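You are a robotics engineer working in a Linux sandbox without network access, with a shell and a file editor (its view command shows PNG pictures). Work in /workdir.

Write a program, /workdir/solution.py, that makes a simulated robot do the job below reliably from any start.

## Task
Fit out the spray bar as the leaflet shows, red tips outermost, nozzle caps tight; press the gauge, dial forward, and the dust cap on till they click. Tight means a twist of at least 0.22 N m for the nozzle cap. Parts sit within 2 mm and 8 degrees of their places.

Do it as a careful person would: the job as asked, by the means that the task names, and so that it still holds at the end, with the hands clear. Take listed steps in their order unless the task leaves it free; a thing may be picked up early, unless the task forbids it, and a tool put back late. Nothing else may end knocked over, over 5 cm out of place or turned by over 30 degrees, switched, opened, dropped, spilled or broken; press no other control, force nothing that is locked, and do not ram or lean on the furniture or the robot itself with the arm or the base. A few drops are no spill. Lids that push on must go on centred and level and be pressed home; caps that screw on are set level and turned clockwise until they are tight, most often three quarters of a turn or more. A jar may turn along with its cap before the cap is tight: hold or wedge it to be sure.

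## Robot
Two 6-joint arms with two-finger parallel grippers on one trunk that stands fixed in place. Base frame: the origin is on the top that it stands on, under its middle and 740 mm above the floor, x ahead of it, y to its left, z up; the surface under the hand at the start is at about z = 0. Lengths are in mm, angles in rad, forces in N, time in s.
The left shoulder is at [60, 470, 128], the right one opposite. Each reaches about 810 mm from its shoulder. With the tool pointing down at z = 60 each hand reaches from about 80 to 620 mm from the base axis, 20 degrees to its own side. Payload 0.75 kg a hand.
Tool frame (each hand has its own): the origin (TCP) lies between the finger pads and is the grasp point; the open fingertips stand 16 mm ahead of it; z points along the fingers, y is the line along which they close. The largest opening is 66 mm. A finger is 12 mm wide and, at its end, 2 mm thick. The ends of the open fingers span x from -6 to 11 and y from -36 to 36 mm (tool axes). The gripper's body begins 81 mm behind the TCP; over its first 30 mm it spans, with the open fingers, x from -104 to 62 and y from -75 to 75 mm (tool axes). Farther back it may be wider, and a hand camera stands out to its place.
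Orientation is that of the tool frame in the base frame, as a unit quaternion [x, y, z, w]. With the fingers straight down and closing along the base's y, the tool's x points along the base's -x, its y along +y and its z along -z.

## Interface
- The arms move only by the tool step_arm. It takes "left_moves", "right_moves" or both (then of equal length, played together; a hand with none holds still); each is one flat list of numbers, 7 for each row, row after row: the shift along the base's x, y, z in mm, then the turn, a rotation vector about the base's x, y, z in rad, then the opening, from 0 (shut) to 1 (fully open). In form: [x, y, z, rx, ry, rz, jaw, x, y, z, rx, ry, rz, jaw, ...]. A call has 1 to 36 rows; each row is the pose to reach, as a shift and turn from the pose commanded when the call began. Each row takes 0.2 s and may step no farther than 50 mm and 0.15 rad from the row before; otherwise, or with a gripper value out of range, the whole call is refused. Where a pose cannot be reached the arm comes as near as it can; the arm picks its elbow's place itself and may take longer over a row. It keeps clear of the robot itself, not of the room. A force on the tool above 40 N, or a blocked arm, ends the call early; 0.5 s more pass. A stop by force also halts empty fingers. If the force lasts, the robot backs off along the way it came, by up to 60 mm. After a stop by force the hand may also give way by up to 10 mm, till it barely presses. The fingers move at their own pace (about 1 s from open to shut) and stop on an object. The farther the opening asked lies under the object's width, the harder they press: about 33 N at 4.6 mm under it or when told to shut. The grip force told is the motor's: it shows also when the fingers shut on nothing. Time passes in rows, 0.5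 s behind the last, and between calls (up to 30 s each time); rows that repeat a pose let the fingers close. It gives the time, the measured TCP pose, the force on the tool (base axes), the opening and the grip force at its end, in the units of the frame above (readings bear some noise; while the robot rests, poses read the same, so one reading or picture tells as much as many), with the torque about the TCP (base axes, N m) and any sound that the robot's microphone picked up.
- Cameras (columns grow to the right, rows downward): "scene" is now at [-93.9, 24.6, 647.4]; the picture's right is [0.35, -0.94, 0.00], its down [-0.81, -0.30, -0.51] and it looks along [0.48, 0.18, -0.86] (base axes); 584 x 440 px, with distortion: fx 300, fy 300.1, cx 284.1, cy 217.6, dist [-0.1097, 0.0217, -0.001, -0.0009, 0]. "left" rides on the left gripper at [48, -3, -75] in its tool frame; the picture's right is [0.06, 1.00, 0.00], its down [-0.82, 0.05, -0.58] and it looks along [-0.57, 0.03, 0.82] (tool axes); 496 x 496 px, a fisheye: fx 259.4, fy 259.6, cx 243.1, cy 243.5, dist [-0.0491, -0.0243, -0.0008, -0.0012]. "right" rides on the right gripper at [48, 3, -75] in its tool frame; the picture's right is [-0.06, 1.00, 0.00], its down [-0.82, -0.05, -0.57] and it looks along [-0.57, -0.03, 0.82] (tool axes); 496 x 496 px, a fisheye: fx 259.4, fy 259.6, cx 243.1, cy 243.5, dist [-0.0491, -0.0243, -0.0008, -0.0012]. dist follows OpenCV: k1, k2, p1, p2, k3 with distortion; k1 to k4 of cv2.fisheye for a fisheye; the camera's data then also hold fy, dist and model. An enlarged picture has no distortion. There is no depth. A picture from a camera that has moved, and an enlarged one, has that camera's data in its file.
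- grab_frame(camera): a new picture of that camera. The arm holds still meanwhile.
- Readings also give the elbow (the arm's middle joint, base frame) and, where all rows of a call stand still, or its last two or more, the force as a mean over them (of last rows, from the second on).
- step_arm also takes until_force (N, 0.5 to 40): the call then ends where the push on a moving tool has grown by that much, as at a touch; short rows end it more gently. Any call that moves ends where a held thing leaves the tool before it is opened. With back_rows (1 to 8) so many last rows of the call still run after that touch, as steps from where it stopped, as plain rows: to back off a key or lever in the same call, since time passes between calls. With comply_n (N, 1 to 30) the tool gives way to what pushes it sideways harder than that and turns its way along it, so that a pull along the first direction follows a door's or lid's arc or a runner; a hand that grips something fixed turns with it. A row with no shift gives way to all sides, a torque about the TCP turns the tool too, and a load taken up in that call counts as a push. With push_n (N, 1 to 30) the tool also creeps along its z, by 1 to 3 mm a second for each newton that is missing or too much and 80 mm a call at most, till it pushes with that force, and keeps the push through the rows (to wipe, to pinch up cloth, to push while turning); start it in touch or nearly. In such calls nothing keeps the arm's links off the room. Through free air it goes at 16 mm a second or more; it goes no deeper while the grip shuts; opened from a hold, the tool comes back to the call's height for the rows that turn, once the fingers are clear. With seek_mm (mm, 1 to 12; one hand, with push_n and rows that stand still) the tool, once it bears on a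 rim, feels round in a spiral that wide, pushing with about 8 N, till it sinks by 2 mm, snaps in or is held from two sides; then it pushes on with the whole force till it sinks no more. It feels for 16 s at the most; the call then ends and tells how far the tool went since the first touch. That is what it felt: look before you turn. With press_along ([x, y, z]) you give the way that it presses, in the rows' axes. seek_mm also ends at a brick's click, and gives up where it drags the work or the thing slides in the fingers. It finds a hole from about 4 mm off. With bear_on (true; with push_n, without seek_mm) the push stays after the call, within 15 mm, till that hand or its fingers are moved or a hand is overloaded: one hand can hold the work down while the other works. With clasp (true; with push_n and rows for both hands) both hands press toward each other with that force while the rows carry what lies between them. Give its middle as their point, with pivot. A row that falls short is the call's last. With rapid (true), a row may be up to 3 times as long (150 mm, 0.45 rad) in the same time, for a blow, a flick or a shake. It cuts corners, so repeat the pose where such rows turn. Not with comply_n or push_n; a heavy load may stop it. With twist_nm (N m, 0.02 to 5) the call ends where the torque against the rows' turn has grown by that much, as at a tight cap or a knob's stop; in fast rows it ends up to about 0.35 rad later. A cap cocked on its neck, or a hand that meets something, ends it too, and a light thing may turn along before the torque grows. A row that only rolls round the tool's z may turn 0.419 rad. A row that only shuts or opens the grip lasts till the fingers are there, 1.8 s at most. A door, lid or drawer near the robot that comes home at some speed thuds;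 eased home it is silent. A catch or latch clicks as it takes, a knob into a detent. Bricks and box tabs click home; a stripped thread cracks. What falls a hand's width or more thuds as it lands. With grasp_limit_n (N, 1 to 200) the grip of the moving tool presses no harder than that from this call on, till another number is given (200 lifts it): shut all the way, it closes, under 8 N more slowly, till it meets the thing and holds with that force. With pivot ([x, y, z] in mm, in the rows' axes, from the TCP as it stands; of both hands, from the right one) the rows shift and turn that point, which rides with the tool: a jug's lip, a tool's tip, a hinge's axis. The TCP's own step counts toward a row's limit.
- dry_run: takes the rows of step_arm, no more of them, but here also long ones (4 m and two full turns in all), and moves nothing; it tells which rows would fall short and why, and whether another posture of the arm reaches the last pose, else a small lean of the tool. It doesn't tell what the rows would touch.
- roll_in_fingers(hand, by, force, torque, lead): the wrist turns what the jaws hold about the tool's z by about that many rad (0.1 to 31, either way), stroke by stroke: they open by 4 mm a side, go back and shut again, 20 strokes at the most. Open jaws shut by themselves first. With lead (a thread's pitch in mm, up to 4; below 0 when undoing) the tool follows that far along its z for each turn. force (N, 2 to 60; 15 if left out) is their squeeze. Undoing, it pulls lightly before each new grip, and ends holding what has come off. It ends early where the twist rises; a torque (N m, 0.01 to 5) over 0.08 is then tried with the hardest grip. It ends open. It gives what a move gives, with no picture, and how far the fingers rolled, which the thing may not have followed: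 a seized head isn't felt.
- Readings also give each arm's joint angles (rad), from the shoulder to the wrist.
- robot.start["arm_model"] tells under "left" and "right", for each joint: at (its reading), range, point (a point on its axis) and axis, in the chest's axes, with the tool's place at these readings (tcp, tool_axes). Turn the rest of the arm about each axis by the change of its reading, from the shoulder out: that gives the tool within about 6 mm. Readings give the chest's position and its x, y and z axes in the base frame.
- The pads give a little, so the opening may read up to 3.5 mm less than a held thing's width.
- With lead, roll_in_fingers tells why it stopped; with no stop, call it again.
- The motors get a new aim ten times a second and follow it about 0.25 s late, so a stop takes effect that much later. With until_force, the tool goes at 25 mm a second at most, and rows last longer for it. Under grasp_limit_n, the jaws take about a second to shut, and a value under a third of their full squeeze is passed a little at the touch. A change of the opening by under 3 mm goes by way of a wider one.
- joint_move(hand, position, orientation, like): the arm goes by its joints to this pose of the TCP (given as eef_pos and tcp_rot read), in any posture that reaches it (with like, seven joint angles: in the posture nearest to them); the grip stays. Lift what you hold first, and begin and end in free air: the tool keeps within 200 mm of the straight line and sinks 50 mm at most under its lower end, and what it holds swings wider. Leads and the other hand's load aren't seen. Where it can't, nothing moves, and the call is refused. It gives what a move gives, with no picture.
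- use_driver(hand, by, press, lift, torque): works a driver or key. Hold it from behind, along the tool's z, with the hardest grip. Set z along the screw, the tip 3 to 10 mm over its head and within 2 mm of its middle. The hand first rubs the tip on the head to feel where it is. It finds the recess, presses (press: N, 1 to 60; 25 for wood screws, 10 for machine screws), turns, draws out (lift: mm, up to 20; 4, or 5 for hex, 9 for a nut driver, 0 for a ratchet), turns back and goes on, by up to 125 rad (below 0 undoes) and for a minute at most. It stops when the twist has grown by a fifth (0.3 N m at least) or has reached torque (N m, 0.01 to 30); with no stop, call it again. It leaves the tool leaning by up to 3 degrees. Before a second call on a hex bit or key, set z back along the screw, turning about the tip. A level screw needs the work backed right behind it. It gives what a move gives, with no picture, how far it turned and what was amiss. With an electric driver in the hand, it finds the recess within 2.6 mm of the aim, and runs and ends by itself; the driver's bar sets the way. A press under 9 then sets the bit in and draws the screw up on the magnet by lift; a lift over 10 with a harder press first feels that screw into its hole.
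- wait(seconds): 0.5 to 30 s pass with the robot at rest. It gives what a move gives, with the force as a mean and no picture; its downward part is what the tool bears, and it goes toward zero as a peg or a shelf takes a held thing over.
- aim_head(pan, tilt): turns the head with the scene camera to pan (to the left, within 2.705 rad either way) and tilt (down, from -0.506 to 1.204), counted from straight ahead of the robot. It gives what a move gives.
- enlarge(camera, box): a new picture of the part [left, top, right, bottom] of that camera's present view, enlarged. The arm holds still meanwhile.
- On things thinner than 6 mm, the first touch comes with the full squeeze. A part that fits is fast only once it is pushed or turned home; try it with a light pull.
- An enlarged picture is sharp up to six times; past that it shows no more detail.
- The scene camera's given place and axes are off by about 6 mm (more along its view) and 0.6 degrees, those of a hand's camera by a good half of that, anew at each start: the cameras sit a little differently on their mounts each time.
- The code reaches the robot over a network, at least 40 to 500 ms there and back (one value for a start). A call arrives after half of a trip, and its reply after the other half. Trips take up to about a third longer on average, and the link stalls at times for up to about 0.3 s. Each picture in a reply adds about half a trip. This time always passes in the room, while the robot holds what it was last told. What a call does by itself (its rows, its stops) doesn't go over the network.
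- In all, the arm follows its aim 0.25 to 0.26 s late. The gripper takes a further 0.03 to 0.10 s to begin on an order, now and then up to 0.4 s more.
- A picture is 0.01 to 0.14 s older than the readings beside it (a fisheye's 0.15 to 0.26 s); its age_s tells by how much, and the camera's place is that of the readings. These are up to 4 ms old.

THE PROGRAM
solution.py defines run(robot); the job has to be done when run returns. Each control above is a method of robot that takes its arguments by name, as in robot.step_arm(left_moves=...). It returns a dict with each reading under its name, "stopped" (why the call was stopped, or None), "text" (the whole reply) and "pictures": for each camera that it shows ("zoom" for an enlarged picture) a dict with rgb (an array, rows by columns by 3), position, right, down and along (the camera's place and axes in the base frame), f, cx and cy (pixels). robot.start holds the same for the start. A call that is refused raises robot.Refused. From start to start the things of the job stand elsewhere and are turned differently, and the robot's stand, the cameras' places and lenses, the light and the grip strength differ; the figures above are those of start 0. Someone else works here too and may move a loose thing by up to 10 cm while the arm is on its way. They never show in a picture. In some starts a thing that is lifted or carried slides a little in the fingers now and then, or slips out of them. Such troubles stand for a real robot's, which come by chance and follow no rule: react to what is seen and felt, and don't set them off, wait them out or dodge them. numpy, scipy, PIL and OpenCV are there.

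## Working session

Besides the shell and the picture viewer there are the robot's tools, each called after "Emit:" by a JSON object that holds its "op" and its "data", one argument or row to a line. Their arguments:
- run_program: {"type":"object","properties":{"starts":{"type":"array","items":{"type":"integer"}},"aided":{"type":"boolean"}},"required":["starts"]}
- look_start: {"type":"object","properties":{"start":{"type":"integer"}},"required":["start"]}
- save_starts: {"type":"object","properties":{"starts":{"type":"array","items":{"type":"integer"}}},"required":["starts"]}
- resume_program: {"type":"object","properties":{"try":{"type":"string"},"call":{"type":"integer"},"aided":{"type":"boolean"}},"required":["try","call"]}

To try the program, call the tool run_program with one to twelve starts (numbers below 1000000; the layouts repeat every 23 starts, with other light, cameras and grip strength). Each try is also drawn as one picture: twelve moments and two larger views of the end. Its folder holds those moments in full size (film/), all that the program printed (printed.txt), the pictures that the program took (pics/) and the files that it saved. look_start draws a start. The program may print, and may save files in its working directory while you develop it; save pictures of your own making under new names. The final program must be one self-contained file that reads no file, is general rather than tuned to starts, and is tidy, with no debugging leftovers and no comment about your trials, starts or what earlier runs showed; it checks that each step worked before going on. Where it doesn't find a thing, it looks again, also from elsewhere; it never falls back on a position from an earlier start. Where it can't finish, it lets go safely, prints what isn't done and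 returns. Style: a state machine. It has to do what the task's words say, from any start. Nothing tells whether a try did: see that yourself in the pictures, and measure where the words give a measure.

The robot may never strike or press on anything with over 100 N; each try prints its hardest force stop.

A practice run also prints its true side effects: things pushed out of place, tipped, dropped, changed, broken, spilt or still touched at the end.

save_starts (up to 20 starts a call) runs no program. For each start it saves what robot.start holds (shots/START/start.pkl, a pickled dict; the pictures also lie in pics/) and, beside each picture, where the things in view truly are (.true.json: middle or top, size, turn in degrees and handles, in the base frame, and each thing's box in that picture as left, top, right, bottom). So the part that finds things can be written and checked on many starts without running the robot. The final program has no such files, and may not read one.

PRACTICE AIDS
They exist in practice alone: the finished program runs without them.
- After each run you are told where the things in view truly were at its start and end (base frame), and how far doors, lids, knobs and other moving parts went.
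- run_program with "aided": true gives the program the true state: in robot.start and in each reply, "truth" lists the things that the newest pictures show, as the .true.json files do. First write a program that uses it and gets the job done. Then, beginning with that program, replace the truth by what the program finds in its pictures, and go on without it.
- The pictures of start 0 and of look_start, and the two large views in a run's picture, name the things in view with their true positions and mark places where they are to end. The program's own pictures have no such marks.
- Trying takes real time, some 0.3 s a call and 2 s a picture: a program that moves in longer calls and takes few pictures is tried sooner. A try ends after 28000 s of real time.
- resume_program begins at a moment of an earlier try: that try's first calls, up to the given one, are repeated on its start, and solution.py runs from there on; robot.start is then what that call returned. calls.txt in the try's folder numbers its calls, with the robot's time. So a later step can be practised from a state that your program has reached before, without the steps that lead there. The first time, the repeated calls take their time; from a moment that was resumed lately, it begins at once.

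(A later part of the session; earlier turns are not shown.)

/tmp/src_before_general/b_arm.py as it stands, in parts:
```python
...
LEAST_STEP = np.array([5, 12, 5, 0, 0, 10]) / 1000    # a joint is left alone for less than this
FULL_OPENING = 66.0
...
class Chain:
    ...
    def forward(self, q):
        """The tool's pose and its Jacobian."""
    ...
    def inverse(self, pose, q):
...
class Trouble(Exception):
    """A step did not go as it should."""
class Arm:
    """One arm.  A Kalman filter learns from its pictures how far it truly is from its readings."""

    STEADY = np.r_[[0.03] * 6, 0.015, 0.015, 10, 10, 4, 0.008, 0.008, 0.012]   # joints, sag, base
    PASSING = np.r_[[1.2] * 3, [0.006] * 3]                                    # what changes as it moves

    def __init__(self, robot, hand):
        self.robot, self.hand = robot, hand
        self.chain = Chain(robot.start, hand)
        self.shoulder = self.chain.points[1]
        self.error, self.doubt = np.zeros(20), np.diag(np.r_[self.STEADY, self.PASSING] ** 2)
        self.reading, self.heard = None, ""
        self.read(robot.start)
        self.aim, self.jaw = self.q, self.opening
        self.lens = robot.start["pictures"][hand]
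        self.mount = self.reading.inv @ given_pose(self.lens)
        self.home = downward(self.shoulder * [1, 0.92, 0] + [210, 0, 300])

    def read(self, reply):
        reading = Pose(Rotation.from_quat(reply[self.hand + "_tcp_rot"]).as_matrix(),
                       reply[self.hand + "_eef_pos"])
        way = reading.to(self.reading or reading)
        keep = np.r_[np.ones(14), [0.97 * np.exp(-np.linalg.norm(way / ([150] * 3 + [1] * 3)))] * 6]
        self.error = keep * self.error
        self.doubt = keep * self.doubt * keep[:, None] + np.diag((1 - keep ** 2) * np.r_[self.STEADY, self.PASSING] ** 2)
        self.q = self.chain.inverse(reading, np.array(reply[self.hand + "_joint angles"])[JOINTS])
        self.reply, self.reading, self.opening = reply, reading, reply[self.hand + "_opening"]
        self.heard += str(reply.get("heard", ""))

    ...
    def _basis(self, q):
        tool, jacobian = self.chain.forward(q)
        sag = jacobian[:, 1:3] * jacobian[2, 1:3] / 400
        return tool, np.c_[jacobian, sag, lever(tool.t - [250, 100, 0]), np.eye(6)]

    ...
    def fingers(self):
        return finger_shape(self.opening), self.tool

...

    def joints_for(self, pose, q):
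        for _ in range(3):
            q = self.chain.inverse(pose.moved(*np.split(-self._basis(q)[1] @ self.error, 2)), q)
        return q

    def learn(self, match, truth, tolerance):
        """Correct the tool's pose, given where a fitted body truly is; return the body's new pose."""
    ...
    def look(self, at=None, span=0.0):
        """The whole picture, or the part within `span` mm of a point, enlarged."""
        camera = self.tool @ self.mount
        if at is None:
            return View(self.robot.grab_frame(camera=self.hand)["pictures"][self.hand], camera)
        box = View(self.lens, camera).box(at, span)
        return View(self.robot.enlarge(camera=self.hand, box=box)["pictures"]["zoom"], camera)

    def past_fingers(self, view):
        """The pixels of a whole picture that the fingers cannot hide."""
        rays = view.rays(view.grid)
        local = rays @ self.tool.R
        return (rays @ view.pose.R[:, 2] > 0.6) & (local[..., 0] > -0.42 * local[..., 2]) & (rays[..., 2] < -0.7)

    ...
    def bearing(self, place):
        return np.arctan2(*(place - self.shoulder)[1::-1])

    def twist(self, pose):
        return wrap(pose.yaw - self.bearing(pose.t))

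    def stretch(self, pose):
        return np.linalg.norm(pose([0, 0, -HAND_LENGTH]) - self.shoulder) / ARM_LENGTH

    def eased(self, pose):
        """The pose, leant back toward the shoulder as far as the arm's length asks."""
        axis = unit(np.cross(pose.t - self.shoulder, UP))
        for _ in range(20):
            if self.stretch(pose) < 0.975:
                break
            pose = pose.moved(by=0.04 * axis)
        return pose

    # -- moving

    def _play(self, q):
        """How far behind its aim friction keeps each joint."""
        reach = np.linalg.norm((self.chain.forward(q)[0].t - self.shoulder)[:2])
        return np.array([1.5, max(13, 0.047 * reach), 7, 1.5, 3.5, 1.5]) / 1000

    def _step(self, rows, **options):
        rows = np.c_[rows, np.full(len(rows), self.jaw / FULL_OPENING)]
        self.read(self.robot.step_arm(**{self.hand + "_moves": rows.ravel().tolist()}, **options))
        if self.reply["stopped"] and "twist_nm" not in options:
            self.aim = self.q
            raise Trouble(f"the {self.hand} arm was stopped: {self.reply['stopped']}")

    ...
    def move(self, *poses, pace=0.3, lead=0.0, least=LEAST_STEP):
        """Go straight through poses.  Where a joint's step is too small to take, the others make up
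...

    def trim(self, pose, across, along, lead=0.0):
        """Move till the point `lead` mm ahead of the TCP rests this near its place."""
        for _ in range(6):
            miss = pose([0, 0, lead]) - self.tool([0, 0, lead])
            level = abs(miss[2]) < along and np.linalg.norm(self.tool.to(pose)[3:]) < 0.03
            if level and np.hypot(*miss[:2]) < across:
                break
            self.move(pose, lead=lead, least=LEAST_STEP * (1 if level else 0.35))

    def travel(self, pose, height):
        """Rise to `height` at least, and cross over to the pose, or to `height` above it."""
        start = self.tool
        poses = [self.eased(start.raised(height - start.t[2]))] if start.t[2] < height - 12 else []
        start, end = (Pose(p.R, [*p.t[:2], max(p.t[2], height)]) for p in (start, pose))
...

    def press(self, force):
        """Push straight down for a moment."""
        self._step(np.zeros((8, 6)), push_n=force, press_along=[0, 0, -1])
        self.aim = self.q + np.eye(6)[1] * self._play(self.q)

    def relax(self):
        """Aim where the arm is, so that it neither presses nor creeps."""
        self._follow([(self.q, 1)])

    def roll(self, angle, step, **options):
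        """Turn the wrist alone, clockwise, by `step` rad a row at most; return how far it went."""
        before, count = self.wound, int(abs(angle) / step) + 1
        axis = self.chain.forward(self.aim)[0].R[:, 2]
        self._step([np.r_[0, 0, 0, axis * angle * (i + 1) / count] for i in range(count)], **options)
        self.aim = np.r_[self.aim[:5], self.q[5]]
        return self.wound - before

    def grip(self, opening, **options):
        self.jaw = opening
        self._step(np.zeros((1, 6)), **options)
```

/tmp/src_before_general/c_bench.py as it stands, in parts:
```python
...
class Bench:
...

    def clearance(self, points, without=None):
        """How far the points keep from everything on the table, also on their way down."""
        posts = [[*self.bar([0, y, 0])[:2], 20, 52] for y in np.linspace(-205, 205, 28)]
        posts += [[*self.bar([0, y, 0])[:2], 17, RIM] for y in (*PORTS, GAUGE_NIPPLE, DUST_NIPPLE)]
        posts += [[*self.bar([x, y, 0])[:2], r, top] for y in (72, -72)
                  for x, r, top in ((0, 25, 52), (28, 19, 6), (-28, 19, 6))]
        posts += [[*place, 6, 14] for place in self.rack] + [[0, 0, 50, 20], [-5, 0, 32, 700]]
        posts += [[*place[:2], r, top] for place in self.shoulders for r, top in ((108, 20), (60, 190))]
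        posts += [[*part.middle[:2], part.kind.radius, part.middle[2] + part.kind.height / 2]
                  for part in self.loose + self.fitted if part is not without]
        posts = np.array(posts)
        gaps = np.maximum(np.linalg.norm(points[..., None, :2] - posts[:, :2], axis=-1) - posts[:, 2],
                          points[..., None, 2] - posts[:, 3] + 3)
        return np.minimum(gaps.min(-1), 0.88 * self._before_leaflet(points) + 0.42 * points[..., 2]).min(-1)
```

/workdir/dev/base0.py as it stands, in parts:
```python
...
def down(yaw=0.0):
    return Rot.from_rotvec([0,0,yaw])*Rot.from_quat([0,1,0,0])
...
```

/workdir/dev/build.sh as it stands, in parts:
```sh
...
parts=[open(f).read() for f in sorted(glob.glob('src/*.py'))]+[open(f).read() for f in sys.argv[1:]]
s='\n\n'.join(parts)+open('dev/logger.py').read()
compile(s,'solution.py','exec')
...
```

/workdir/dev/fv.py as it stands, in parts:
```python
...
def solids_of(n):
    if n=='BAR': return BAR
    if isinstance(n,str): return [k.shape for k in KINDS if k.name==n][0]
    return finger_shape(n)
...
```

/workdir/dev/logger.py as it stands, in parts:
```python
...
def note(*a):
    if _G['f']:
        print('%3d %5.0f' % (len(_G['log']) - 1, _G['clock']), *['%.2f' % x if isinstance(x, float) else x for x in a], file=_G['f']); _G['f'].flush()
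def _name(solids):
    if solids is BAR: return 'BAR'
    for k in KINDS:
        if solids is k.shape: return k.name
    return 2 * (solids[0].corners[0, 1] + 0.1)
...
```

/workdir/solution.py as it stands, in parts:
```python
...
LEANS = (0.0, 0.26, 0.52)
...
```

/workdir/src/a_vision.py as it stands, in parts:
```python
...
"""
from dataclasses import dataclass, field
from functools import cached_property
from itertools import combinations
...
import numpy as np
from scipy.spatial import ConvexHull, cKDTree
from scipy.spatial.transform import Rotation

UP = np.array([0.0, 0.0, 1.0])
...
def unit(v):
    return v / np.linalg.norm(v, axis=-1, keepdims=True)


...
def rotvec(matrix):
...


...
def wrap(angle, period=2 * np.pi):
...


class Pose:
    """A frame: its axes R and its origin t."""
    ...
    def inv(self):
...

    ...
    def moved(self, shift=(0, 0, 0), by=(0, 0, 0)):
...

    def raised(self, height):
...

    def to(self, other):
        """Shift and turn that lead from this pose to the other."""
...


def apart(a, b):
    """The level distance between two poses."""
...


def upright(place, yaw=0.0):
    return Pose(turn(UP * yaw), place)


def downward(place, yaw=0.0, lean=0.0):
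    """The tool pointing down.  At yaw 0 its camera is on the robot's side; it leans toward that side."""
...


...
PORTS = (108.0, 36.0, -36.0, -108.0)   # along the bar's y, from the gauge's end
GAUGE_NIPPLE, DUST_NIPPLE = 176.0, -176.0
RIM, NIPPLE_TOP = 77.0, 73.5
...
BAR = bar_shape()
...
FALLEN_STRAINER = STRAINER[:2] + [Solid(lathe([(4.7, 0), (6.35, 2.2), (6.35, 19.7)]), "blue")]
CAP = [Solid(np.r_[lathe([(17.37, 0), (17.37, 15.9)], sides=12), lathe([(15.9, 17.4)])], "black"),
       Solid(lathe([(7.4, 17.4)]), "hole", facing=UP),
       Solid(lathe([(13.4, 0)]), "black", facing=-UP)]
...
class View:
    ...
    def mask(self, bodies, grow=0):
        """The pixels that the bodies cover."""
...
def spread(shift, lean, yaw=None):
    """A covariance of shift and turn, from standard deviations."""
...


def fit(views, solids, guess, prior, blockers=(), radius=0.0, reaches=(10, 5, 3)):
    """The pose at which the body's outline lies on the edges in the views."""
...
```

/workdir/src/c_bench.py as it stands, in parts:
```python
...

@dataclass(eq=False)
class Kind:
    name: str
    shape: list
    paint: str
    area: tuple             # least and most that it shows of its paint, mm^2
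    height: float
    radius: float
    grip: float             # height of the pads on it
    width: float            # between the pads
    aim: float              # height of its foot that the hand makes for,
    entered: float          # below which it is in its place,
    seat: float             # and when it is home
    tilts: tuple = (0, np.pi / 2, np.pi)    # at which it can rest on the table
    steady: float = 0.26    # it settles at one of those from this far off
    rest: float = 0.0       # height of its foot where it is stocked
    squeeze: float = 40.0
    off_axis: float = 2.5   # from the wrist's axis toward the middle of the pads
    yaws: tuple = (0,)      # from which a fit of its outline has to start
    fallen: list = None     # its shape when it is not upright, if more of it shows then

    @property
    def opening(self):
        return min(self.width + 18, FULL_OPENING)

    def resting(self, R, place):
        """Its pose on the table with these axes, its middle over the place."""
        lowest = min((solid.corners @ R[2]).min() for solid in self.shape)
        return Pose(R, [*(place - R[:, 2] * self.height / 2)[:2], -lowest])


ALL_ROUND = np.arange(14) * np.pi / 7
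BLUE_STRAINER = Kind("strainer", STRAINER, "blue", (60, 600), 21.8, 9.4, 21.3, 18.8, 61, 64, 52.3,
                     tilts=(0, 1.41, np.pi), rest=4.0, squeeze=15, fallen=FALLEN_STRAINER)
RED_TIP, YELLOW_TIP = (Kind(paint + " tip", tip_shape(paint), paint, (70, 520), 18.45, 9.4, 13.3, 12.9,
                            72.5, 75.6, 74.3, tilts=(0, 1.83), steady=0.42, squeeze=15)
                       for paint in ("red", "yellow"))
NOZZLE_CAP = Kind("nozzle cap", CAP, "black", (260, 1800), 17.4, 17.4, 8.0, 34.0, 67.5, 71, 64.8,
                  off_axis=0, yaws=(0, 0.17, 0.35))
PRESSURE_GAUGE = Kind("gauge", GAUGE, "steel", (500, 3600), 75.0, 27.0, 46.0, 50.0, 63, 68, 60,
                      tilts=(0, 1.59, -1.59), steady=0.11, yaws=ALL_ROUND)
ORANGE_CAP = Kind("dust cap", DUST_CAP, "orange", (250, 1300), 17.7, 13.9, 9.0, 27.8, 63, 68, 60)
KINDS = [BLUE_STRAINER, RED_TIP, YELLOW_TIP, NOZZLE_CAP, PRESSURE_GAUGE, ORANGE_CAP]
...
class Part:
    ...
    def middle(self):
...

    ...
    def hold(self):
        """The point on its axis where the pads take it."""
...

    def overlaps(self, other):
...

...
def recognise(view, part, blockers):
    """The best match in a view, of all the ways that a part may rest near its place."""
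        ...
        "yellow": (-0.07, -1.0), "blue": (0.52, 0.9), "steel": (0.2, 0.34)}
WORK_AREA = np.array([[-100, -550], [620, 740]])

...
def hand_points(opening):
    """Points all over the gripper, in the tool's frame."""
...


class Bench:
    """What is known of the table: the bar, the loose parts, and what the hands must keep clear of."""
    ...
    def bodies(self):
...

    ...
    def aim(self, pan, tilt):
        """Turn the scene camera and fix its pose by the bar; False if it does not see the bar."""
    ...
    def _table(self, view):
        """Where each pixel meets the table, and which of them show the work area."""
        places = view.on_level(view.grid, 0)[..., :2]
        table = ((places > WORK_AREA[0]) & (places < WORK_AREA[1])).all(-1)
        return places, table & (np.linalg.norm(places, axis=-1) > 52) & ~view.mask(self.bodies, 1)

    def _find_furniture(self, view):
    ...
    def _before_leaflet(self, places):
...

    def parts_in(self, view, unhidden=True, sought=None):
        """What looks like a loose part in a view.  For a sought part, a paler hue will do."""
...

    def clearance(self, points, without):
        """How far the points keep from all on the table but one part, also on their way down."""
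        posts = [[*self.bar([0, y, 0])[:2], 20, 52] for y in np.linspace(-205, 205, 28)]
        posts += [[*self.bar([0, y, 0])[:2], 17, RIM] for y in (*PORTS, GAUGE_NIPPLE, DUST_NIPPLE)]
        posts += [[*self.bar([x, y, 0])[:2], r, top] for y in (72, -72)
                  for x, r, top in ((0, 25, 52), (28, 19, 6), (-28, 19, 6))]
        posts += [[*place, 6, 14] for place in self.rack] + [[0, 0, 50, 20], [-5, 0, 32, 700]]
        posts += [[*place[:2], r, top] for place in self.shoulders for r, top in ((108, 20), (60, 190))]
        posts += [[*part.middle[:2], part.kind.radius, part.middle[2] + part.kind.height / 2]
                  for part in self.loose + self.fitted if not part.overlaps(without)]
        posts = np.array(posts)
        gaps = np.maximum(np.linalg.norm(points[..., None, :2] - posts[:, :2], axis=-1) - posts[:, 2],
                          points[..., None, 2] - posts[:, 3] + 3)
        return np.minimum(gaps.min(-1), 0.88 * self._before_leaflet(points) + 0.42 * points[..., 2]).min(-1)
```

```bash
cd /workdir && python3 - <<'E'
import re
def sub(path, old, new):
    s=open(path).read(); assert s.count(old)==1,(path,old,s.count(old)); open(path,'w').write(s.replace(old,new))
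A,B,C='src/a_vision.py','src/b_arm.py','src/c_bench.py'
sub(A,'''from dataclasses import dataclass, field
''','''from contextlib import suppress
from dataclasses import dataclass, field
''')
sub(A,'''from scipy.spatial import ConvexHull, cKDTree
''','''from scipy.spatial import ConvexHull
from scipy.spatial.distance import cdist
''')
sub(A,'''def upright(place, yaw=0.0):''','''def askew(a, b):
    """The angle between two poses."""
    return np.linalg.norm(a.to(b)[3:])


def upright(place, yaw=0.0):''')

# ---- arm
sub(B,'''        self.error, self.doubt = np.zeros(20), np.diag(np.r_[self.STEADY, self.PASSING] ** 2)
        self.reading, self.heard = None, ""
''','''        self.error, self.doubt = np.zeros(20), np.diag(self.ERRORS ** 2)
        self.reading, self.heard = None, ""
        self.drag = [0.09]      # torques that the wrist has read when it turned freely
''')
sub(B,'''    STEADY = np.r_[[0.03] * 6, 0.015, 0.015, 10, 10, 4, 0.008, 0.008, 0.012]   # joints, sag, base
    PASSING = np.r_[[1.2] * 3, [0.006] * 3]                                    # what changes as it moves
''','''    # Likely errors: of the joints, of their sag, of the base, and of the tool as it moves about.
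    ERRORS = np.r_[[0.03] * 6, [0.015] * 2, [10, 10, 4, 0.008, 0.008, 0.012], [1.2] * 3 + [0.006] * 3]
''')
sub(B,'''np.diag((1 - keep ** 2) * np.r_[self.STEADY, self.PASSING] ** 2)''','''np.diag((1 - keep ** 2) * self.ERRORS ** 2)''')
sub(B,'''    def joints_for(self, pose, q):
        for _ in range(3):
            q = self.chain.inverse(pose.moved(*np.split(-self._basis(q)[1] @ self.error, 2)), q)
        return q
''','''    def _as_read(self, pose, q):
        """What the arm reads when its tool truly is at the pose, in a posture near q."""
        return pose.moved(*np.split(-self._basis(q)[1] @ self.error, 2))

    def joints_for(self, pose, q):
        for _ in range(3):
            q = self.chain.inverse(self._as_read(pose, q), q)
        return q
''')
sub(B,'''    # -- moving
''','''    def route(self, pose, height):
        """The way up to `height` at least, and over to the pose, or to `height` above it."""
        start = self.tool
        poses = [self.eased(start.raised(height - start.t[2]))] if start.t[2] < height - 12 else []
        start, end = (Pose(p.R, [*p.t[:2], max(p.t[2], height)]) for p in (start, pose))
        swing = UP * (self.bearing(end.t) + self.twist(end) - self.bearing(start.t) - self.twist(start))
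        way = start.to(end.moved(by=-swing))
        count = int(np.linalg.norm(way[:3]) / 180 + abs(swing[2]) / 1.1) + 1
        for share in np.arange(1, count + 1) / count:
            poses.append(self.eased(start.moved(*np.split(way * share, 2)).moved(by=swing * share)))
        return poses

    def reaches(self, pose, height):
        """Whether the arm can travel to the pose, and a little lower and nearer to its base."""
        start, q, rows = self.chain.forward(self.aim)[0], self.q, [np.zeros(6)]
        for point in self.route(pose, height) + [pose.moved(3 * unit((self.shoulder - pose.t) * [1, 1, 0]) - 3 * UP)]:
            q = self.joints_for(point, q)
            row = start.to(self._as_read(point, q))
            if row[3:] @ rows[-1][3:] < -2:     # on past half a turn
                row[3:] -= 2 * np.pi * unit(row[3:])
            rows.append(row)
        return "every row is in reach" in self.robot.dry_run(**self._moves(rows[1:]))["text"]

    # -- moving
''')
sub(B,'''    def _step(self, rows, **options):
        rows = np.c_[rows, np.full(len(rows), self.jaw / FULL_OPENING)]
        self.read(self.robot.step_arm(**{self.hand + "_moves": rows.ravel().tolist()}, **options))
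        if self.reply["stopped"] and "twist_nm" not in options:
''','''    def _moves(self, rows):
        return {self.hand + "_moves": np.c_[rows, np.full(len(rows), self.jaw / FULL_OPENING)].ravel().tolist()}

    def _step(self, rows, **options):
        self.read(self.robot.step_arm(**self._moves(rows), **options))
        if self.reply["stopped"] and "torque grew" not in self.reply["stopped"]:
''')
s=open(B).read()
a=s.index('    def trim('); b=s.index('    def press(')
s=s[:a]+'''    def trim(self, pose, across, along, lead=0.0):
        """Move till the point `lead` mm ahead of the TCP rests this near its place; False if it stays far off."""
        for moves_left in range(8, -1, -1):
            miss = pose([0, 0, lead]) - self.tool([0, 0, lead])
            level = abs(miss[2]) < along and askew(self.tool, pose) < 0.03
            if (level and np.hypot(*miss[:2]) < across) or not moves_left:
                return abs(miss[2]) < along + 2.5 and np.hypot(*miss[:2]) < across + 1.5
            self.move(pose, lead=lead, least=LEAST_STEP * (1 if level else 0.35))

    def travel(self, pose, height):
        self.move(*self.route(pose, height), pace=1.0)

'''+s[b:]
open(B,'w').write(s)

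# ---- bench
sub(C,'''    seat: float             # and when it is home
''','''    seat: float             # and when it is home,
    play: float = 2.2       # within this much as the camera sees it
    leans: tuple = (0,)     # at which the hand can take it to its place
''')
sub(C,'''@dataclass(eq=False)
class Kind:''','''LEANS = (-0.7, -0.52, -0.26, 0, 0.26, 0.52, 0.8)    # of the hand, as far as the table lets it


@dataclass(eq=False)
class Kind:''')
sub(C,'''        return Pose(R, [*(place - R[:, 2] * self.height / 2)[:2], -lowest])
''','''        return Pose(R, [*(place - R[:, 2] * self.height / 2)[:2], -lowest])

    def release(self, held):
        """The hand's lean that sets it down as near upright as may be, and a cost for how near that is."""
        leans = np.linspace(LEANS[0], LEANS[-1], 151)
        tilts = np.arccos(np.clip(-held.R[0, 2] * np.sin(leans) - held.R[2, 2] * np.cos(leans), -1, 1))
        misses = np.abs(tilts - np.abs(self.tilts)[:, None])
        stance = np.argmax(misses.min(1) < self.steady)
        return leans[misses[stance].argmin()], 60 * (stance + misses[stance].min())
''')
sub(C,'''21.3, 18.8, 61, 64, 52.3,
''','''21.3, 18.8, 61, 64, 52.3, 4.2,
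''')
sub(C,'''72.5, 75.6, 74.3, tilts''','''72.5, 75.6, 74.3, 4.2, tilts''')
sub(C,'''                      tilts=(0, 1.59, -1.59), steady''','''                      leans=(0.26, 0.52), tilts=(0, 1.59, -1.59), steady''')
sub(C,'''    @property
    def standing(self):''','''    @property
    def top(self):
        return max(self.pose(solid.corners)[:, 2].max() for solid in self.kind.shape)

    @property
    def standing(self):''')
sub(C,'''np.array([[-100, -550], [620, 740]])''','''np.array([[-20, -550], [620, 740]])''')
sub(C,'''        return places, table & (np.linalg.norm(places, axis=-1) > 52) & ~view.mask(self.bodies, 1)
''','''        for foot, radius in [(np.zeros(3), 58)] + [(shoulder, 100) for shoulder in self.shoulders]:
            table &= np.linalg.norm(places - foot[:2], axis=-1) > radius
        return places, table & ~view.mask(self.bodies, 1)
''')
s=open(C).read()
a=s.index('    def clearance(')
s=s[:a]+'''    def clearance(self, points, without=None):
        """How far each set of points keeps from all on the table but one part, also on its way down."""
        posts = [[*self.bar([0, y, 0])[:2], 20, 52] for y in np.linspace(-205, 205, 28)]     # x, y, radius, top
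        posts += [[*self.bar([0, y, 0])[:2], 17, RIM] for y in (*PORTS, GAUGE_NIPPLE, DUST_NIPPLE)]
        posts += [[*self.bar([x, y, 0])[:2], r, top] for y in (72, -72)
                  for x, r, top in ((0, 25, 52), (28, 19, 6), (-28, 19, 6))]
        posts += [[*place, 6, 14] for place in self.rack] + [[0, 0, 50, 20], [-5, 0, 32, 700]]
        posts += [[*place[:2], r, top] for place in self.shoulders for r, top in ((108, 20), (60, 190))]
        posts += [[*part.middle[:2], part.kind.radius, part.top]
                  for part in self.loose + self.fitted if not (without and part.overlaps(without))]
        posts, flat = np.array(posts), points.reshape(-1, 3)
        gaps = np.maximum(cdist(flat[:, :2], posts[:, :2]) - posts[:, 2], flat[:, 2:] - posts[:, 3] + 3).min(1)
        gaps = np.minimum(gaps, 0.88 * self._before_leaflet(flat) + 0.42 * flat[:, 2])
        return gaps.reshape(points.shape[:-1]).min(-1)
'''
open(C,'w').write(s)

sub('dev/logger.py',"    for k in KINDS:","    if solids is FALLEN_STRAINER: return 'FALLEN'\n    for k in KINDS:")
sub('dev/fv.py',"    if isinstance(n,str)","    if n=='FALLEN': return FALLEN_STRAINER\n    if isinstance(n,str)")
E
cat > src/d_job.py <<'E'
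# ---------------------------------------------------------------- the job

HOVER = 83.0            # height of a part's foot as it is lined up over its place
YAWS = np.arange(24) * np.pi / 12
STROKE = 2.4            # the wrist's turn to each side of its middle
TIGHT = 0.30            # N m beyond the wrist's own drag: the 0.22 asked for, and some to spare
MOST_EFFORT = 240       # states gone through for one step
LOOKOUTS = ((170, 140), (380, 140), (500, 330), (380, 470), (250, 560))     # x, and y to the arm's side


@dataclass
class Grasp:
    arm: Arm
    part: Part
    yaw: float
    lean: float
    merit: float = 0.0

    @property
    def pose(self):
        return self.part.grasp(self.yaw, self.lean)


@dataclass
class Step:
    """One part to be fitted, and how that has gone so far."""
    kind: Kind
    y: float                # its place along the bar
    effort: int = 0
    searches: int = 0
    leads: list = field(default_factory=list)       # parts that the scene camera may not show
    failed: list = field(default_factory=list)      # grasps that came to nothing
    offered: bool = False   # a part may be at the place
    doubts: int = 0         # times that all was not well there
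    turned: float = 0.0     # of a cap, on its thread
    fast: bool = False      # it has clicked, or come tight

    @property
    def hopeless(self):
        return self.effort >= MOST_EFFORT

    @property
    def heading(self):
        """The side from which the place is viewed; another after each doubt."""
        return (0, 0.6, -0.6)[self.doubts % 3]

    def failures(self, part):
        return [grasp for grasp in self.failed if grasp.part.overlaps(part)]


def leaflet_steps():
    steps = []
    for y, tip in zip(PORTS, (RED_TIP, YELLOW_TIP, YELLOW_TIP, RED_TIP)):
        steps += [Step(BLUE_STRAINER, y), Step(tip, y)]
    steps += [Step(NOZZLE_CAP, y) for y in PORTS]
    return steps + [Step(PRESSURE_GAUGE, GAUGE_NIPPLE), Step(ORANGE_CAP, DUST_NIPPLE)]


def off_centre(pose):
    return np.hypot(*pose.t[:2])


class Job:
    """The state machine: each state is a method that returns the next one."""

    def __init__(self, robot):
        self.robot = robot
        self.arms = [Arm(robot, hand) for hand in ("left", "right")]
        self.bench = Bench(robot, [arm.shoulder for arm in self.arms])
        self.steps = leaflet_steps()
        self.step, self.arm = self.steps[0], self.arms[0]
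        self.calibrated = False
        self.plan = None        # the grasp that is under way
        self.held = None        # the part's pose in the tool's frame

    def run(self):
        state = self.begin
        while state and self.step.effort < MOST_EFFORT + 12:
            self.step.effort += 1
            if self.step.effort == MOST_EFFORT:
                state = self.recover
            note("STATE", state.__name__, self.kind.name)  # dev
            try:
                state = state()
            except (Trouble, self.robot.Refused) as trouble:
                print(f"{self.kind.name}: {trouble}")
                note("TROUBLE", trouble)  # dev
                state = self.recover
        for step in self.steps:
            print(f"Not done: {step.kind.name}, {step.y:+.0f} mm along the bar")

    @property
    def kind(self):
        return self.step.kind

    def place(self, height):
        """The pose of the present step's part over its place."""
        return self.bench.bar @ upright([0, self.step.y, height])

    @property
    def fitter(self):
        """The arm that serves the present step's place."""
        return min(self.arms, key=lambda arm: np.linalg.norm(self.place(0).t - arm.shoulder))

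    @property
    def ceiling(self):
        """The TCP's height on its way; higher once the tall gauge is in the hand or on the bar."""
        return 175 if self.kind in (PRESSURE_GAUGE, ORANGE_CAP) else 150

    @property
    def carried(self):
        return Part(self.kind, self.arm.tool @ self.held)

    # -- planning

    def rate(self, arm, poses, part=None):
        """How well each pose suits the arm and clears all but the part; -inf where it will not do."""
        hand = hand_points(self.kind.opening)
        gaps = self.bench.clearance(np.array([pose(hand) for pose in poses]), part)
        twists = np.abs([arm.twist(pose) for pose in poses])
        stretches = np.array([arm.stretch(pose.raised(30)) for pose in poses])
        merits = np.minimum(gaps, 14) + 4 * np.minimum(gaps, 0) - twists - 600 * np.maximum(stretches - 0.95, 0)
        return np.where((gaps > -4) & (twists < 2.7) & (stretches < 0.995), merits, -np.inf)

    def is_direct(self, grasp):
        """Whether the part can go to its place in this grasp."""
        return (grasp.arm is self.fitter and grasp.part.standing and grasp.lean in self.kind.leans
                and (grasp.yaw == 0 or self.kind is not PRESSURE_GAUGE))

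    def grasps(self, part):
        """All the ways to take a part, with their merits."""
        options = [(yaw, lean) for yaw in (YAWS[::12] if part.oriented else YAWS) for lean in LEANS]
        poses = [part.grasp(yaw, lean) for yaw, lean in options]
        for arm in self.arms:
            for (yaw, lean), pose, merit in zip(options, poses, self.rate(arm, poses, part)):
                if np.isfinite(merit):
                    grasp = Grasp(arm, part, yaw, lean)
                    setbacks = sum(20 + 15 * (other.arm is arm and askew(other.pose, pose) < 0.6)
                                   for other in self.step.failures(part))
                    grasp.merit = (merit + 8 * self.is_direct(grasp) - 22 * abs(lean - self.kind.leans[0])
                                   - self.kind.release(pose.inv @ part.pose)[1] - setbacks)
                    yield grasp

    def best_grasp(self, parts, favoured=None):
        grasps = sorted((grasp for part in parts for grasp in self.grasps(part)),
                        key=lambda grasp: -grasp.merit - 10 * (grasp.arm is favoured))
        return next((grasp for grasp in grasps if grasp.arm.reaches(grasp.pose, self.ceiling)), None)

    def free_spots(self):
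        """Some clear places on the table that the holding and the fitting arm reach, with their merits."""
        spots = np.array([[x, y, 0.0] for x in range(130, 330, 10) for y in range(-400, 400, 10)])
        reach = cdist(spots[:, :2], [self.arm.shoulder[:2], self.fitter.shoulder[:2]])
        merits = (np.minimum(self.bench.clearance(spots[:, None]), 70) - np.maximum(reach.max(1) - 510, 0)
                  - np.maximum(280 - reach.min(1), 0) - 0.02 * np.linalg.norm(spots - self.arm.tool.t, axis=1))
        for _ in range(5):
            best = merits.argmax()
            yield spots[best], 0.5 * merits[best]
            merits[np.linalg.norm(spots - spots[best], axis=1) < 50] = -np.inf

    def setting_down(self, spot, yaw):
        """The tool's pose that has the held part resting at a spot."""
        tool = downward(spot, yaw, self.kind.release(self.held)[0])
        return self.kind.resting(tool.R @ self.held.R, spot) @ self.held.inv

    def best_setting_down(self):
        """The spot and the tool's yaw for setting the part down, with an eye to the next grasp."""
        options = []
        for spot, room in self.free_spots():
            poses = [self.setting_down(spot, yaw) for yaw in YAWS]
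            for yaw, pose, merit in zip(YAWS, poses, self.rate(self.arm, poses)):
                part = Part(self.kind, pose @ self.held, studied=True)
                if np.isfinite(merit) and part.oriented:
                    merit += max((grasp.merit for grasp in self.grasps(part)), default=-200)
                options.append((merit + room, spot, yaw))
        for merit, spot, yaw in sorted(options, key=lambda option: -option[0]):
            if np.isfinite(merit) and self.arm.reaches(self.setting_down(spot, yaw), self.ceiling):
                return spot, yaw
        raise Trouble("there is no room to set it down")

    def over_place(self, height):
        """The tool's pose that has the held part over its place."""
        goal = self.place(height)
        if self.kind is not PRESSURE_GAUGE:
            goal = goal.moved(by=UP * wrap(goal.yaw + self.step.heading - (goal @ self.held.inv).yaw))
        return goal @ self.held.inv

    # -- measuring

    def sight_bar(self, view, blockers=(), doubt=spread(4, 0.02), radius=8):
        """Correct the arm's pose by the bar in a view, and the view's pose with it."""
        arm, bar = self.arm, self.bench.bar
        match = fit([view], BAR, bar, doubt, [arm.fingers, *blockers, *self.bench.bodies[1:]], radius, (14, 8, 5, 3))
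        note("bar", match.pose([0, self.step.y, RIM]) - self.place(RIM).t, np.degrees(bar.to(match.pose)[3:]), match.share, match.count)  # dev
        if match.share < 0.27 or match.count < 40:
            raise Trouble("the hand's camera does not find the bar")
        arm.learn(match, bar, spread(0.1, 0.002))
        view.pose = arm.tool @ arm.mount

    def sight_loose(self, close):
        """Find the planned part with the hand's camera: from afar however it rests, or closely as it is known to."""
        part, kind, blockers = self.plan.part, self.kind, [self.arm.fingers, *self.bench.bodies]
        if close:
            view = self.arm.look(part.middle, max(35, 0.7 * kind.height))
            match = fit([view], *part.body, spread((8, 8, 4), 0.02, 0.3), blockers, 8)
        else:
            match = recognise(self.arm.look(part.middle, 50 + kind.radius), part, blockers)
        note("part", match.pose.t, match.pose.t - part.pose.t, np.degrees([match.pose.lean, match.pose.yaw]), match.share, match.count)  # dev
        if match.share < 0.6 or match.count < 30:
            raise Trouble("it is not where it seemed to be")
        part.pose = upright(match.pose.t, match.pose.yaw) if match.pose.lean < 0.1 else match.pose
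        part.studied = True

    def sight_held(self, view):
        """Measure how the part sits in the fingers."""
        tool = self.arm.tool
        axes = np.kron(np.eye(2), tool.R)
        doubt = axes @ np.diag([2.5, 1.5, 2.5, 0.03, 0.1, 0.1]) ** 2 @ axes.T
        for radius, reaches in ((0, (4, 3)), (5, (16, 8, 5, 3))):
            match = fit([view], *self.carried.body, doubt, [self.arm.fingers], radius, reaches)
            if match.share > 0.62:
                break
        note("held", (tool.inv @ match.pose).t, np.degrees(rotvec((tool.inv @ match.pose).R @ self.held.R.T)), match.share, match.count)  # dev
        if match.share < 0.5 or match.count < 30:
            raise Trouble("it is not seen in the fingers")
        self.held = tool.inv @ match.pose

    def sight_both(self):
        """Measure the held part and the bar in one picture; return the part's pose on its place."""
        self.confirm_grip()
        view = self.arm.look(self.carried.middle / 2 + self.place(60).t / 2, 48 + self.kind.height / 3)
        self.sight_held(view)
        self.sight_bar(view, [self.carried.body])
        offset = self.place(0).inv @ self.carried.pose
        note("offset", offset.t, np.degrees(rotvec(offset.R)))  # dev
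        return offset

    def sight_fitted(self):
        """Look at the place from above; return the pose of the part there on its seat, or None."""
        arm, kind = self.arm, self.kind
        part = Part(kind, self.place(kind.seat))
        above = downward(self.place(part.top + 42).t, part.pose.yaw + self.step.heading, kind.leans[0])
        above = above.moved(above.R[:, 0] * (50 if kind is PRESSURE_GAUGE else -20))
        arm.travel(above, above.t[2] if apart(arm.tool, above) < 70 else self.ceiling)
        view = arm.look(part.middle, 48 + kind.height / 3)
        self.sight_bar(view, [part.body])
        match = max((fit([view], kind.shape, part.pose.moved(by=yaw * UP), spread((2, 2, 4), 0.05, 0.3),
                         [arm.fingers], 4) for yaw in kind.yaws[:3]), key=lambda match: match.score)
        note("check", (part.pose.inv @ match.pose).t, np.degrees([match.pose.lean, match.pose.yaw]), match.share, match.count)  # dev
        return part.pose.inv @ match.pose if match.share > 0.5 and match.count > 30 else None

    def fly_over(self, arm):
        """Views of the table from a hand's camera, each with the pixels that the fingers leave free."""
        self.arm, views = arm, []
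        for x, y in LOOKOUTS:
            pose = arm.eased(downward([x, y * np.sign(arm.shoulder[1]), 200]))
            if self.bench.clearance(pose(hand_points(arm.opening))) > 10 and arm.reaches(pose, 200):
                arm.travel(pose, 200)
                view = arm.look()
                views.append((view, arm.past_fingers(view)))
        arm.travel(arm.home, 200)
        return views

    # -- handling

    def confirm_grip(self):
        if not 0.55 * self.kind.width < self.arm.opening < self.kind.width + 2.5:
            raise Trouble("it is not in the fingers")

    def close(self):
        self.arm.grip(0, grasp_limit_n=self.kind.squeeze)
        note("opening", self.arm.opening)  # dev
        self.confirm_grip()

    def let_go(self):
        self.held = None
        self.arm.grip(self.kind.opening)
        self.arm.move(self.arm.tool.raised(25))

    def regrip(self, wound):
        """Take the cap anew on its port, with the wrist turned so far."""
        arm = self.arm
        self.held = None
        arm.grip(self.kind.opening)
        arm.roll(wound - arm.wound, 0.4)
        self.sight_bar(arm.look(self.place(60).t, 55), [(CAP, self.place(67))])
        pose = downward(self.place(85).t, arm.tool.yaw)
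        if arm.tool.t[2] > 100:
            arm.trim(pose.raised(25), 2, 5)
        if not arm.trim(pose, 1.5, 4, 12):
            raise Trouble("the hand does not get to it")
        arm.relax()
        self.close()

    # -- states

    def begin(self):
        for arm in self.arms:
            arm.jaw = 46
            arm.travel(arm.home, 300)
        if not any(self.bench.aim(pan, 0.95) for pan in (0.15, 0.4, -0.1)):
            raise Trouble("the spray bar is not to be seen")
        return self.calibrate

    def calibrate(self):
        """Find each hand camera's seat by the fingers, and each arm's errors by the bar."""
        bar, aside = self.bench.bar, 50 * self.step.heading
        for arm, y in zip(self.arms, (100 + aside, -150 + aside)):
            self.arm = arm
            arm.travel(downward(bar([0, y, 175]), bar.yaw), 175)
            view = arm.look(arm.tool([3, 0, 6]), 40)
            match = max((fit([view], *arm.fingers, spread(4, 0.006), radius=radius, reaches=(2 * radius, 12, 6, 3))
                         for radius in (6, 10)), key=lambda match: match.share)
            note("fingers", (arm.tool.inv @ match.pose).t, match.share)  # dev
            if match.share < 0.6:
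                raise Trouble("a hand's camera does not find its fingers")
            arm.mount = match.pose.inv @ view.pose
            self.sight_bar(arm.look(), doubt=spread(20, 0.07), radius=40)
            self.sight_bar(arm.look(bar([0, y, 50]), 110))
            arm.travel(arm.home, self.ceiling)
        self.calibrated = True
        return self.survey

    def survey(self):
        self.bench.survey()
        return self.choose

    def choose(self):
        """Choose the part, the arm and the grasp for the present step."""
        step = self.step
        parts = [part for part in self.bench.loose if part.kind is step.kind]
        parts += [lead for lead in step.leads if not any(lead.overlaps(part) for part in parts)]
        self.plan = self.best_grasp([part for part in parts if len(step.failures(part)) < 2 + step.searches // 3])
        return self.inspect if self.plan else self.search

    def search(self):
        """Look again: for paler hues in the scene, then with one hand's camera, then with the other's."""
        step, bench = self.step, self.bench
        arm = [None, *self.arms][step.searches % 3]
        step.searches += 1
        step.effort += 15
        views = self.fly_over(arm) if arm else [(bench.survey(), True)]
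        step.leads = [part for view, free in views for part in bench.parts_in(view, free, step.kind)
                      if part.kind is step.kind]
        note("leads", [part.pose.t[:2].round() for part in step.leads])  # dev
        return self.choose

    def inspect(self):
        """Look at the part from above, at the gauge from before its dial, and settle the grasp."""
        self.arm = arm = self.plan.arm
        note("plan", arm.hand, self.plan.part.pose.t, self.plan.merit, float(self.plan.lean), np.degrees(self.plan.pose.yaw))  # dev
        arm.jaw = self.kind.opening
        above = downward(self.plan.part.middle, self.plan.pose.yaw, self.kind.leans[0])
        arm.travel(above.moved(above.R[:, 0] * (50 if self.kind is PRESSURE_GAUGE else 0)), self.ceiling)
        self.sight_loose(close=False)
        plan = self.best_grasp([self.plan.part], favoured=arm)
        if plan is None:
            raise Trouble("no hand gets at it")
        self.plan = plan
        note("replan", plan.arm.hand, plan.merit, float(plan.lean), np.degrees(plan.pose.yaw))  # dev
        if plan.arm is not arm:
            arm.travel(arm.home, self.ceiling)
            return self.inspect
        return self.grasp

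    def grasp(self):
        arm, plan, part = self.arm, self.plan, self.plan.part
        if askew(arm.tool, plan.pose) > 0.3 or apart(arm.tool, plan.pose) > 25:
            arm.travel(plan.pose, self.ceiling)
        clear = part.top - part.hold[2] + 12
        arm.move(plan.pose.raised(clear + 8), pace=0.7)
        self.sight_loose(close=True)
        if apart(arm.tool, plan.pose) > 3:
            arm.trim(plan.pose.raised(clear), 2, 5)
        if not arm.trim(plan.pose, 1.3, 1.8, 12):
            raise Trouble("the hand does not get to it")
        note("grasp miss", arm.tool.to(plan.pose))  # dev
        held = (arm.tool.inv @ part.pose).moved([0, -arm.tool.inv(part.hold)[1], 0])
        self.close()
        self.held = held
        if self.step.fast:      # latched on the bar, so it is only set straight
            arm.move(self.over_place(self.kind.seat), pace=0.15)
            return self.check
        arm.move(arm.tool.raised(30))
        self.confirm_grip()
        self.bench.loose = [other for other in self.bench.loose if not other.overlaps(part)]
        self.plan, self.step.leads = None, []
        return self.offer if self.is_direct(plan) else self.ferry

    def ferry(self):
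        """Set the part down in the open, upright or nearer to it, where the fitting arm can take it."""
        arm = self.arm
        self.step.offered = False
        spot, yaw = self.best_setting_down()
        note("ferry to", spot, np.degrees(yaw), self.kind.release(self.held))  # dev
        arm.travel(self.setting_down(spot, yaw), self.ceiling)
        with suppress(Trouble):
            self.sight_held(arm.look(self.carried.middle, 45))
        pose = self.setting_down(spot, yaw)
        arm.move(pose.raised(25), pace=0.7)
        arm.trim(pose.raised(10), 4, 3)
        arm.move(pose.raised(-3), pace=0.15)
        note("set down at", self.carried.pose.t, np.degrees(self.carried.pose.lean), arm.tool.t[2] - pose.t[2])  # dev
        self.step.leads = [Part(self.kind, upright(spot))]
        self.let_go()
        return self.withdraw

    def offer(self):
        """Bring the part over its place."""
        self.step.offered = True
        self.arm.travel(self.over_place(HOVER + 28), self.ceiling)
        self.sight_both()
        return self.insert

    def insert(self):
        """Line the part up and lower it, till it is seen to be in its place."""
        arm, kind = self.arm, self.kind
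        arm.heard = ""
        for _ in range(5):
            lead = self.held.t[2]
            for _ in range(3):
                arm.trim(self.over_place(HOVER), 0.8, 3, lead)
                offset = self.sight_both()
                if off_centre(offset) < 1.1 and offset.lean < 0.05:
                    break
            arm.move(self.over_place(kind.aim), pace=0.15, lead=lead)
            offset = self.sight_both()
            if offset.t[2] > kind.entered and off_centre(offset) < 1.3:
                arm.press(3)
                offset = self.sight_both()
            if offset.t[2] < kind.entered and off_centre(offset) < 2.5:
                return {NOZZLE_CAP: self.screw, PRESSURE_GAUGE: self.click, ORANGE_CAP: self.click}.get(kind, self.check)
            note("RETRY")  # dev
            arm.move(arm.tool.raised(HOVER - offset.t[2]))
        raise Trouble("it does not go into its place")

    def screw(self):
        """Turn the cap by one stroke, or till it resists."""
        arm = self.arm
        if self.held is None or off_centre(self.held) > 2.5 or self.held.lean < np.pi - 0.08:
            self.regrip(-STROKE)
        self.held = None
        self.step.turned += arm.roll(min(STROKE - arm.wound, 2 * STROKE), 0.14, twist_nm=0.15)
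        note("stroke", self.step.turned, arm.torque, arm.opening, self.place(0).inv(arm.tool([0, 0, 12])))  # dev
        if arm.reply["stopped"]:
            return self.tighten
        arm.drag.append(arm.torque)
        return self.screw

    def tighten(self):
        """Turn the cap on by a little at a time, till two readings show that it is tight."""
        arm, twists = self.arm, [0]
        for _ in range(10):
            arm.roll(0.05, 0.14)
            twists.append(arm.torque - np.median(arm.drag))
            note("torque", twists[-1], arm.opening)  # dev
            if np.mean(sorted(twists)[-2:]) > TIGHT:
                self.step.fast = True
                return self.check
        return self.screw

    def unscrew(self):
        """Turn a cap that sits badly back off its thread."""
        step = self.step
        self.regrip(STROKE)
        step.turned += self.arm.roll(-min(step.turned + 1, 2 * STROKE), 0.14)
        if step.turned > 0:
            return self.unscrew
        step.turned, step.fast = 0, False
        return self.check

    def click(self):
        """Press the part on, harder and harder, till it clicks."""
        arm = self.arm
        for force in (8, 13, 18, 24):
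            if not arm.clicked:
                arm.press(force)
                note("pressed", force, arm.heard, (self.place(0).inv @ self.carried.pose).t)  # dev
        self.step.fast = arm.clicked
        return self.check

    def check(self):
        """Let go, and see that the part is home; if three views say that it is not, put that right."""
        arm, kind, step = self.arm, self.kind, self.step
        self.plan = None
        if arm.jaw == 0:
            arm.relax()
            self.let_go()
        offset = self.sight_fitted()
        straight = offset and off_centre(offset) < 2.2 and offset.lean < 0.14 and (
            kind is not PRESSURE_GAUGE or abs(offset.yaw) < 0.12)
        if straight and kind is NOZZLE_CAP and not step.fast:
            return self.screw
        if straight and offset.t[2] < kind.play:
            self.bench.fitted.append(Part(kind, self.place(kind.seat)))
            self.steps.pop(0)
            return self.withdraw
        step.doubts += 1
        if step.doubts % 3:
            return self.check
        if offset is None:
            step.offered = step.fast = False
            raise Trouble("it is not in its place")
        if step.turned:
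            return self.unscrew
        part = Part(kind, self.place(kind.seat) @ offset, studied=True)
        self.plan = Grasp(arm, part, 0 if part.oriented else self.bench.bar.yaw, kind.leans[0])
        return self.grasp

    def withdraw(self):
        self.arm.travel(self.arm.home, self.ceiling)
        if not self.steps or self.steps[0].hopeless:
            return None
        self.step = self.steps[0]
        return self.survey

    def recover(self):
        """Put down what is held, and take the step up again."""
        arm, step = self.arm, self.step
        step.failed += [self.plan] if self.plan else []
        step.doubts += step.offered or not self.calibrated
        self.plan = None
        arm.relax()
        if not self.calibrated and not step.hopeless:
            return self.begin
        if self.held and arm.opening > 4:
            offset = self.place(0).inv @ self.carried.pose
            if off_centre(offset) > 3 or offset.t[2] > self.kind.entered:
                arm.move(arm.tool.raised(30))
                return self.ferry
        self.let_go()
        return self.check if step.offered and not step.hopeless else self.withdraw


def run(robot):
    Job(robot).run()
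E
python3 - <<'E'
def sub(path, old, new):
    s=open(path).read(); assert s.count(old)==1,(path,old,s.count(old)); open(path,'w').write(s.replace(old,new))
sub('/workdir/src/b_arm.py','''    def _as_read(self''','''    @property
    def clicked(self):
        return "snap" in self.heard or "click" in self.heard

    def _as_read(self''')
sub('/workdir/src/d_job.py','''            self.step.effort += 1
            if self.step.effort == MOST_EFFORT:
                state = self.recover
''','''            self.step.effort += 1
            if self.step.effort == MOST_EFFORT:
                state = self.recover
''')
sub('/workdir/src/d_job.py','''        step.effort += 15
''','')
sub('/workdir/src/d_job.py','''        return self.effort >= MOST_EFFORT
''','''        return self.effort >= MOST_EFFORT or self.searches > MOST_SEARCHES
''')
sub('/workdir/src/d_job.py','''MOST_EFFORT = 240       # states gone through for one step
''','''MOST_EFFORT = 240       # states gone through for one step
MOST_SEARCHES = 12
''')
sub('/workdir/src/d_job.py','''        step.searches += 1
''','''        step.searches += 1
        if step.hopeless:
            raise Trouble("none is to be found within reach")
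''')
E
cd dev && python3 an19.py 2>&1 | cut -c1-170; python3 an29.py
```

```text
0 True leaf [-3. -7. -9.] rack 121 1.7s 14 max dev 7  FALSE gauge [  7. 541.  38.]
1 True leaf [3. 2. 2.] rack 117 1.2s 14 max dev 9  FALSE gauge [  6. 539.  38.]
2 True leaf [-0. -1. -2.] rack 115 1.3s 14 max dev 5 
3 True leaf [ 3. -6. -4.] rack 132 1.4s 14 max dev 9  FALSE gauge [ 18. 543.  38.]
4 True leaf [-6. -6. 38.] rack 108 1.0s 14 max dev 5 
5 True leaf [ 5.  1. -1.] rack 109 1.1s 14 max dev 8 
6 True leaf [8. 4. 2.] rack 107 1.2s 14 max dev 11 
7 True leaf [6. 3. 6.] rack 111 1.4s 14 max dev 6 
8 True leaf [-13. -13. -12.] rack 108 1.2s 14 max dev 5 
9 True leaf [3. 2. 2.] rack 115 1.3s 14 max dev 5 
10 True leaf [4. 2. 3.] rack 109 1.4s 14 max dev 6  FALSE gauge [ 38. 546.  38.] FALSE gauge [526. 153.  38.]
11 True leaf [12. 10. 73.] rack 119 1.1s 14 max dev 5  FALSE nozzle cap [602. 653.   9.]
12 True leaf [8. 4. 3.] rack 118 1.3s 14 max dev 13 
13 True leaf [-1. -5. -9.] rack 111 1.1s 14 max dev 9  FALSE gauge [  3. 533.  38.]
14 True leaf [-6. -6. -5.] rack 112 1.4s 14 max dev 6  FALSE gauge [  4. 534.  38.] FALSE gauge [557. 669.  38.]
15 True leaf [8. 7. 7.] rack 106 1.4s 14 max dev 5  FALSE nozzle cap [ 597. -143.    9.] FALSE nozzle cap [599. -17.   9.] FALSE gauge [563. 645.  38.]
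16 True leaf [2. 2. 4.] rack 111 1.1s 14 max dev 6 
17 True leaf [4. 3. 2.] rack 109 1.2s 14 max dev 6 
19 True leaf [ 0. -6. -0.] rack 117 1.0s 14 max dev 6 
010_start0 leaf [-3. -6. -9.] 14 max dev 6 
010_start11 leaf [14. 10. 10.] 14 max dev 5 
010_start15 leaf [9. 7. 7.] 14 max dev 6 
010_start19 leaf [ 1. -5.  1.] 14 max dev 6 
010_start3 leaf [ 3. -6. -4.] 14 max dev 8 
010_start8 leaf [-17. -18. -18.] 14 max dev 4  FALSE gauge [ -5. 529.  38.]
[('s', [336.0, -59.0]), ('s', [363.0, 540.0]), ('s', [554.0, 188.0]), ('s', [475.0, 578.0]), ('n', [403.0, 358.0]), ('n', [375.0, 554.0])]
1 21 ['strainer t81 d8', 'nozzle cap t180 d13', 'gauge t91 d24', 'dust cap t90 d17']
[('s', [254.0, 544.0]), ('s', [505.0, 149.0]), ('s', [354.0, 178.0]), ('n', [381.0, 511.0]), ('n', [264.0, 559.0]), ('n', [521.0, 153.0])]
2 19 ['strainer t180 d22', 'red tip t105 d11', 'nozzle cap t180 d4', 'gauge t91 d23', 'dust cap[-86.0, 118.0] t90 d999']
[('s', [272.0, 513.0]), ('n', [408.0, 592.0]), ('n', [520.0, 696.0]), ('n', [282.0, 526.0])]
4 18 ['strainer[290.0, 535.0] t81 d29', 'red tip t105 d21', 'yellow tip[262.0, 757.0] t0 d196', 'yellow tip t0 d20', 'nozzle cap t180 d15', 'gauge[397.0, 597.0] t91 d29', 'dust cap t180 d14']
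[('s', [357.0, -10.0]), ('s', [145.0, 612.0]), ('s', [400.0, 196.0]), ('s', [361.0, 594.0]), ('n', [305.0, 439.0]), ('n', [151.0, 629.0]), ('n', [413.0, 201.0])]
6 20 ['strainer t81 d17', 'red tip t105 d5', 'yellow tip t105 d10']
[('s', [513.0, 204.0]), ('n', [208.0, 304.0])]
7 17 ['strainer t180 d6', 'red tip t104 d4', 'gauge t91 d12', 'dust cap t90 d9']
[('s', [546.0, 699.0]), ('s', [295.0, 555.0]), ('s', [545.0, 168.0]), ('n', [306.0, 570.0])]
9 16 ['strainer t81 d15', 'red tip t105 d3', 'gauge[456.0, 477.0] t141 d999', 'dust cap t90 d14']
```

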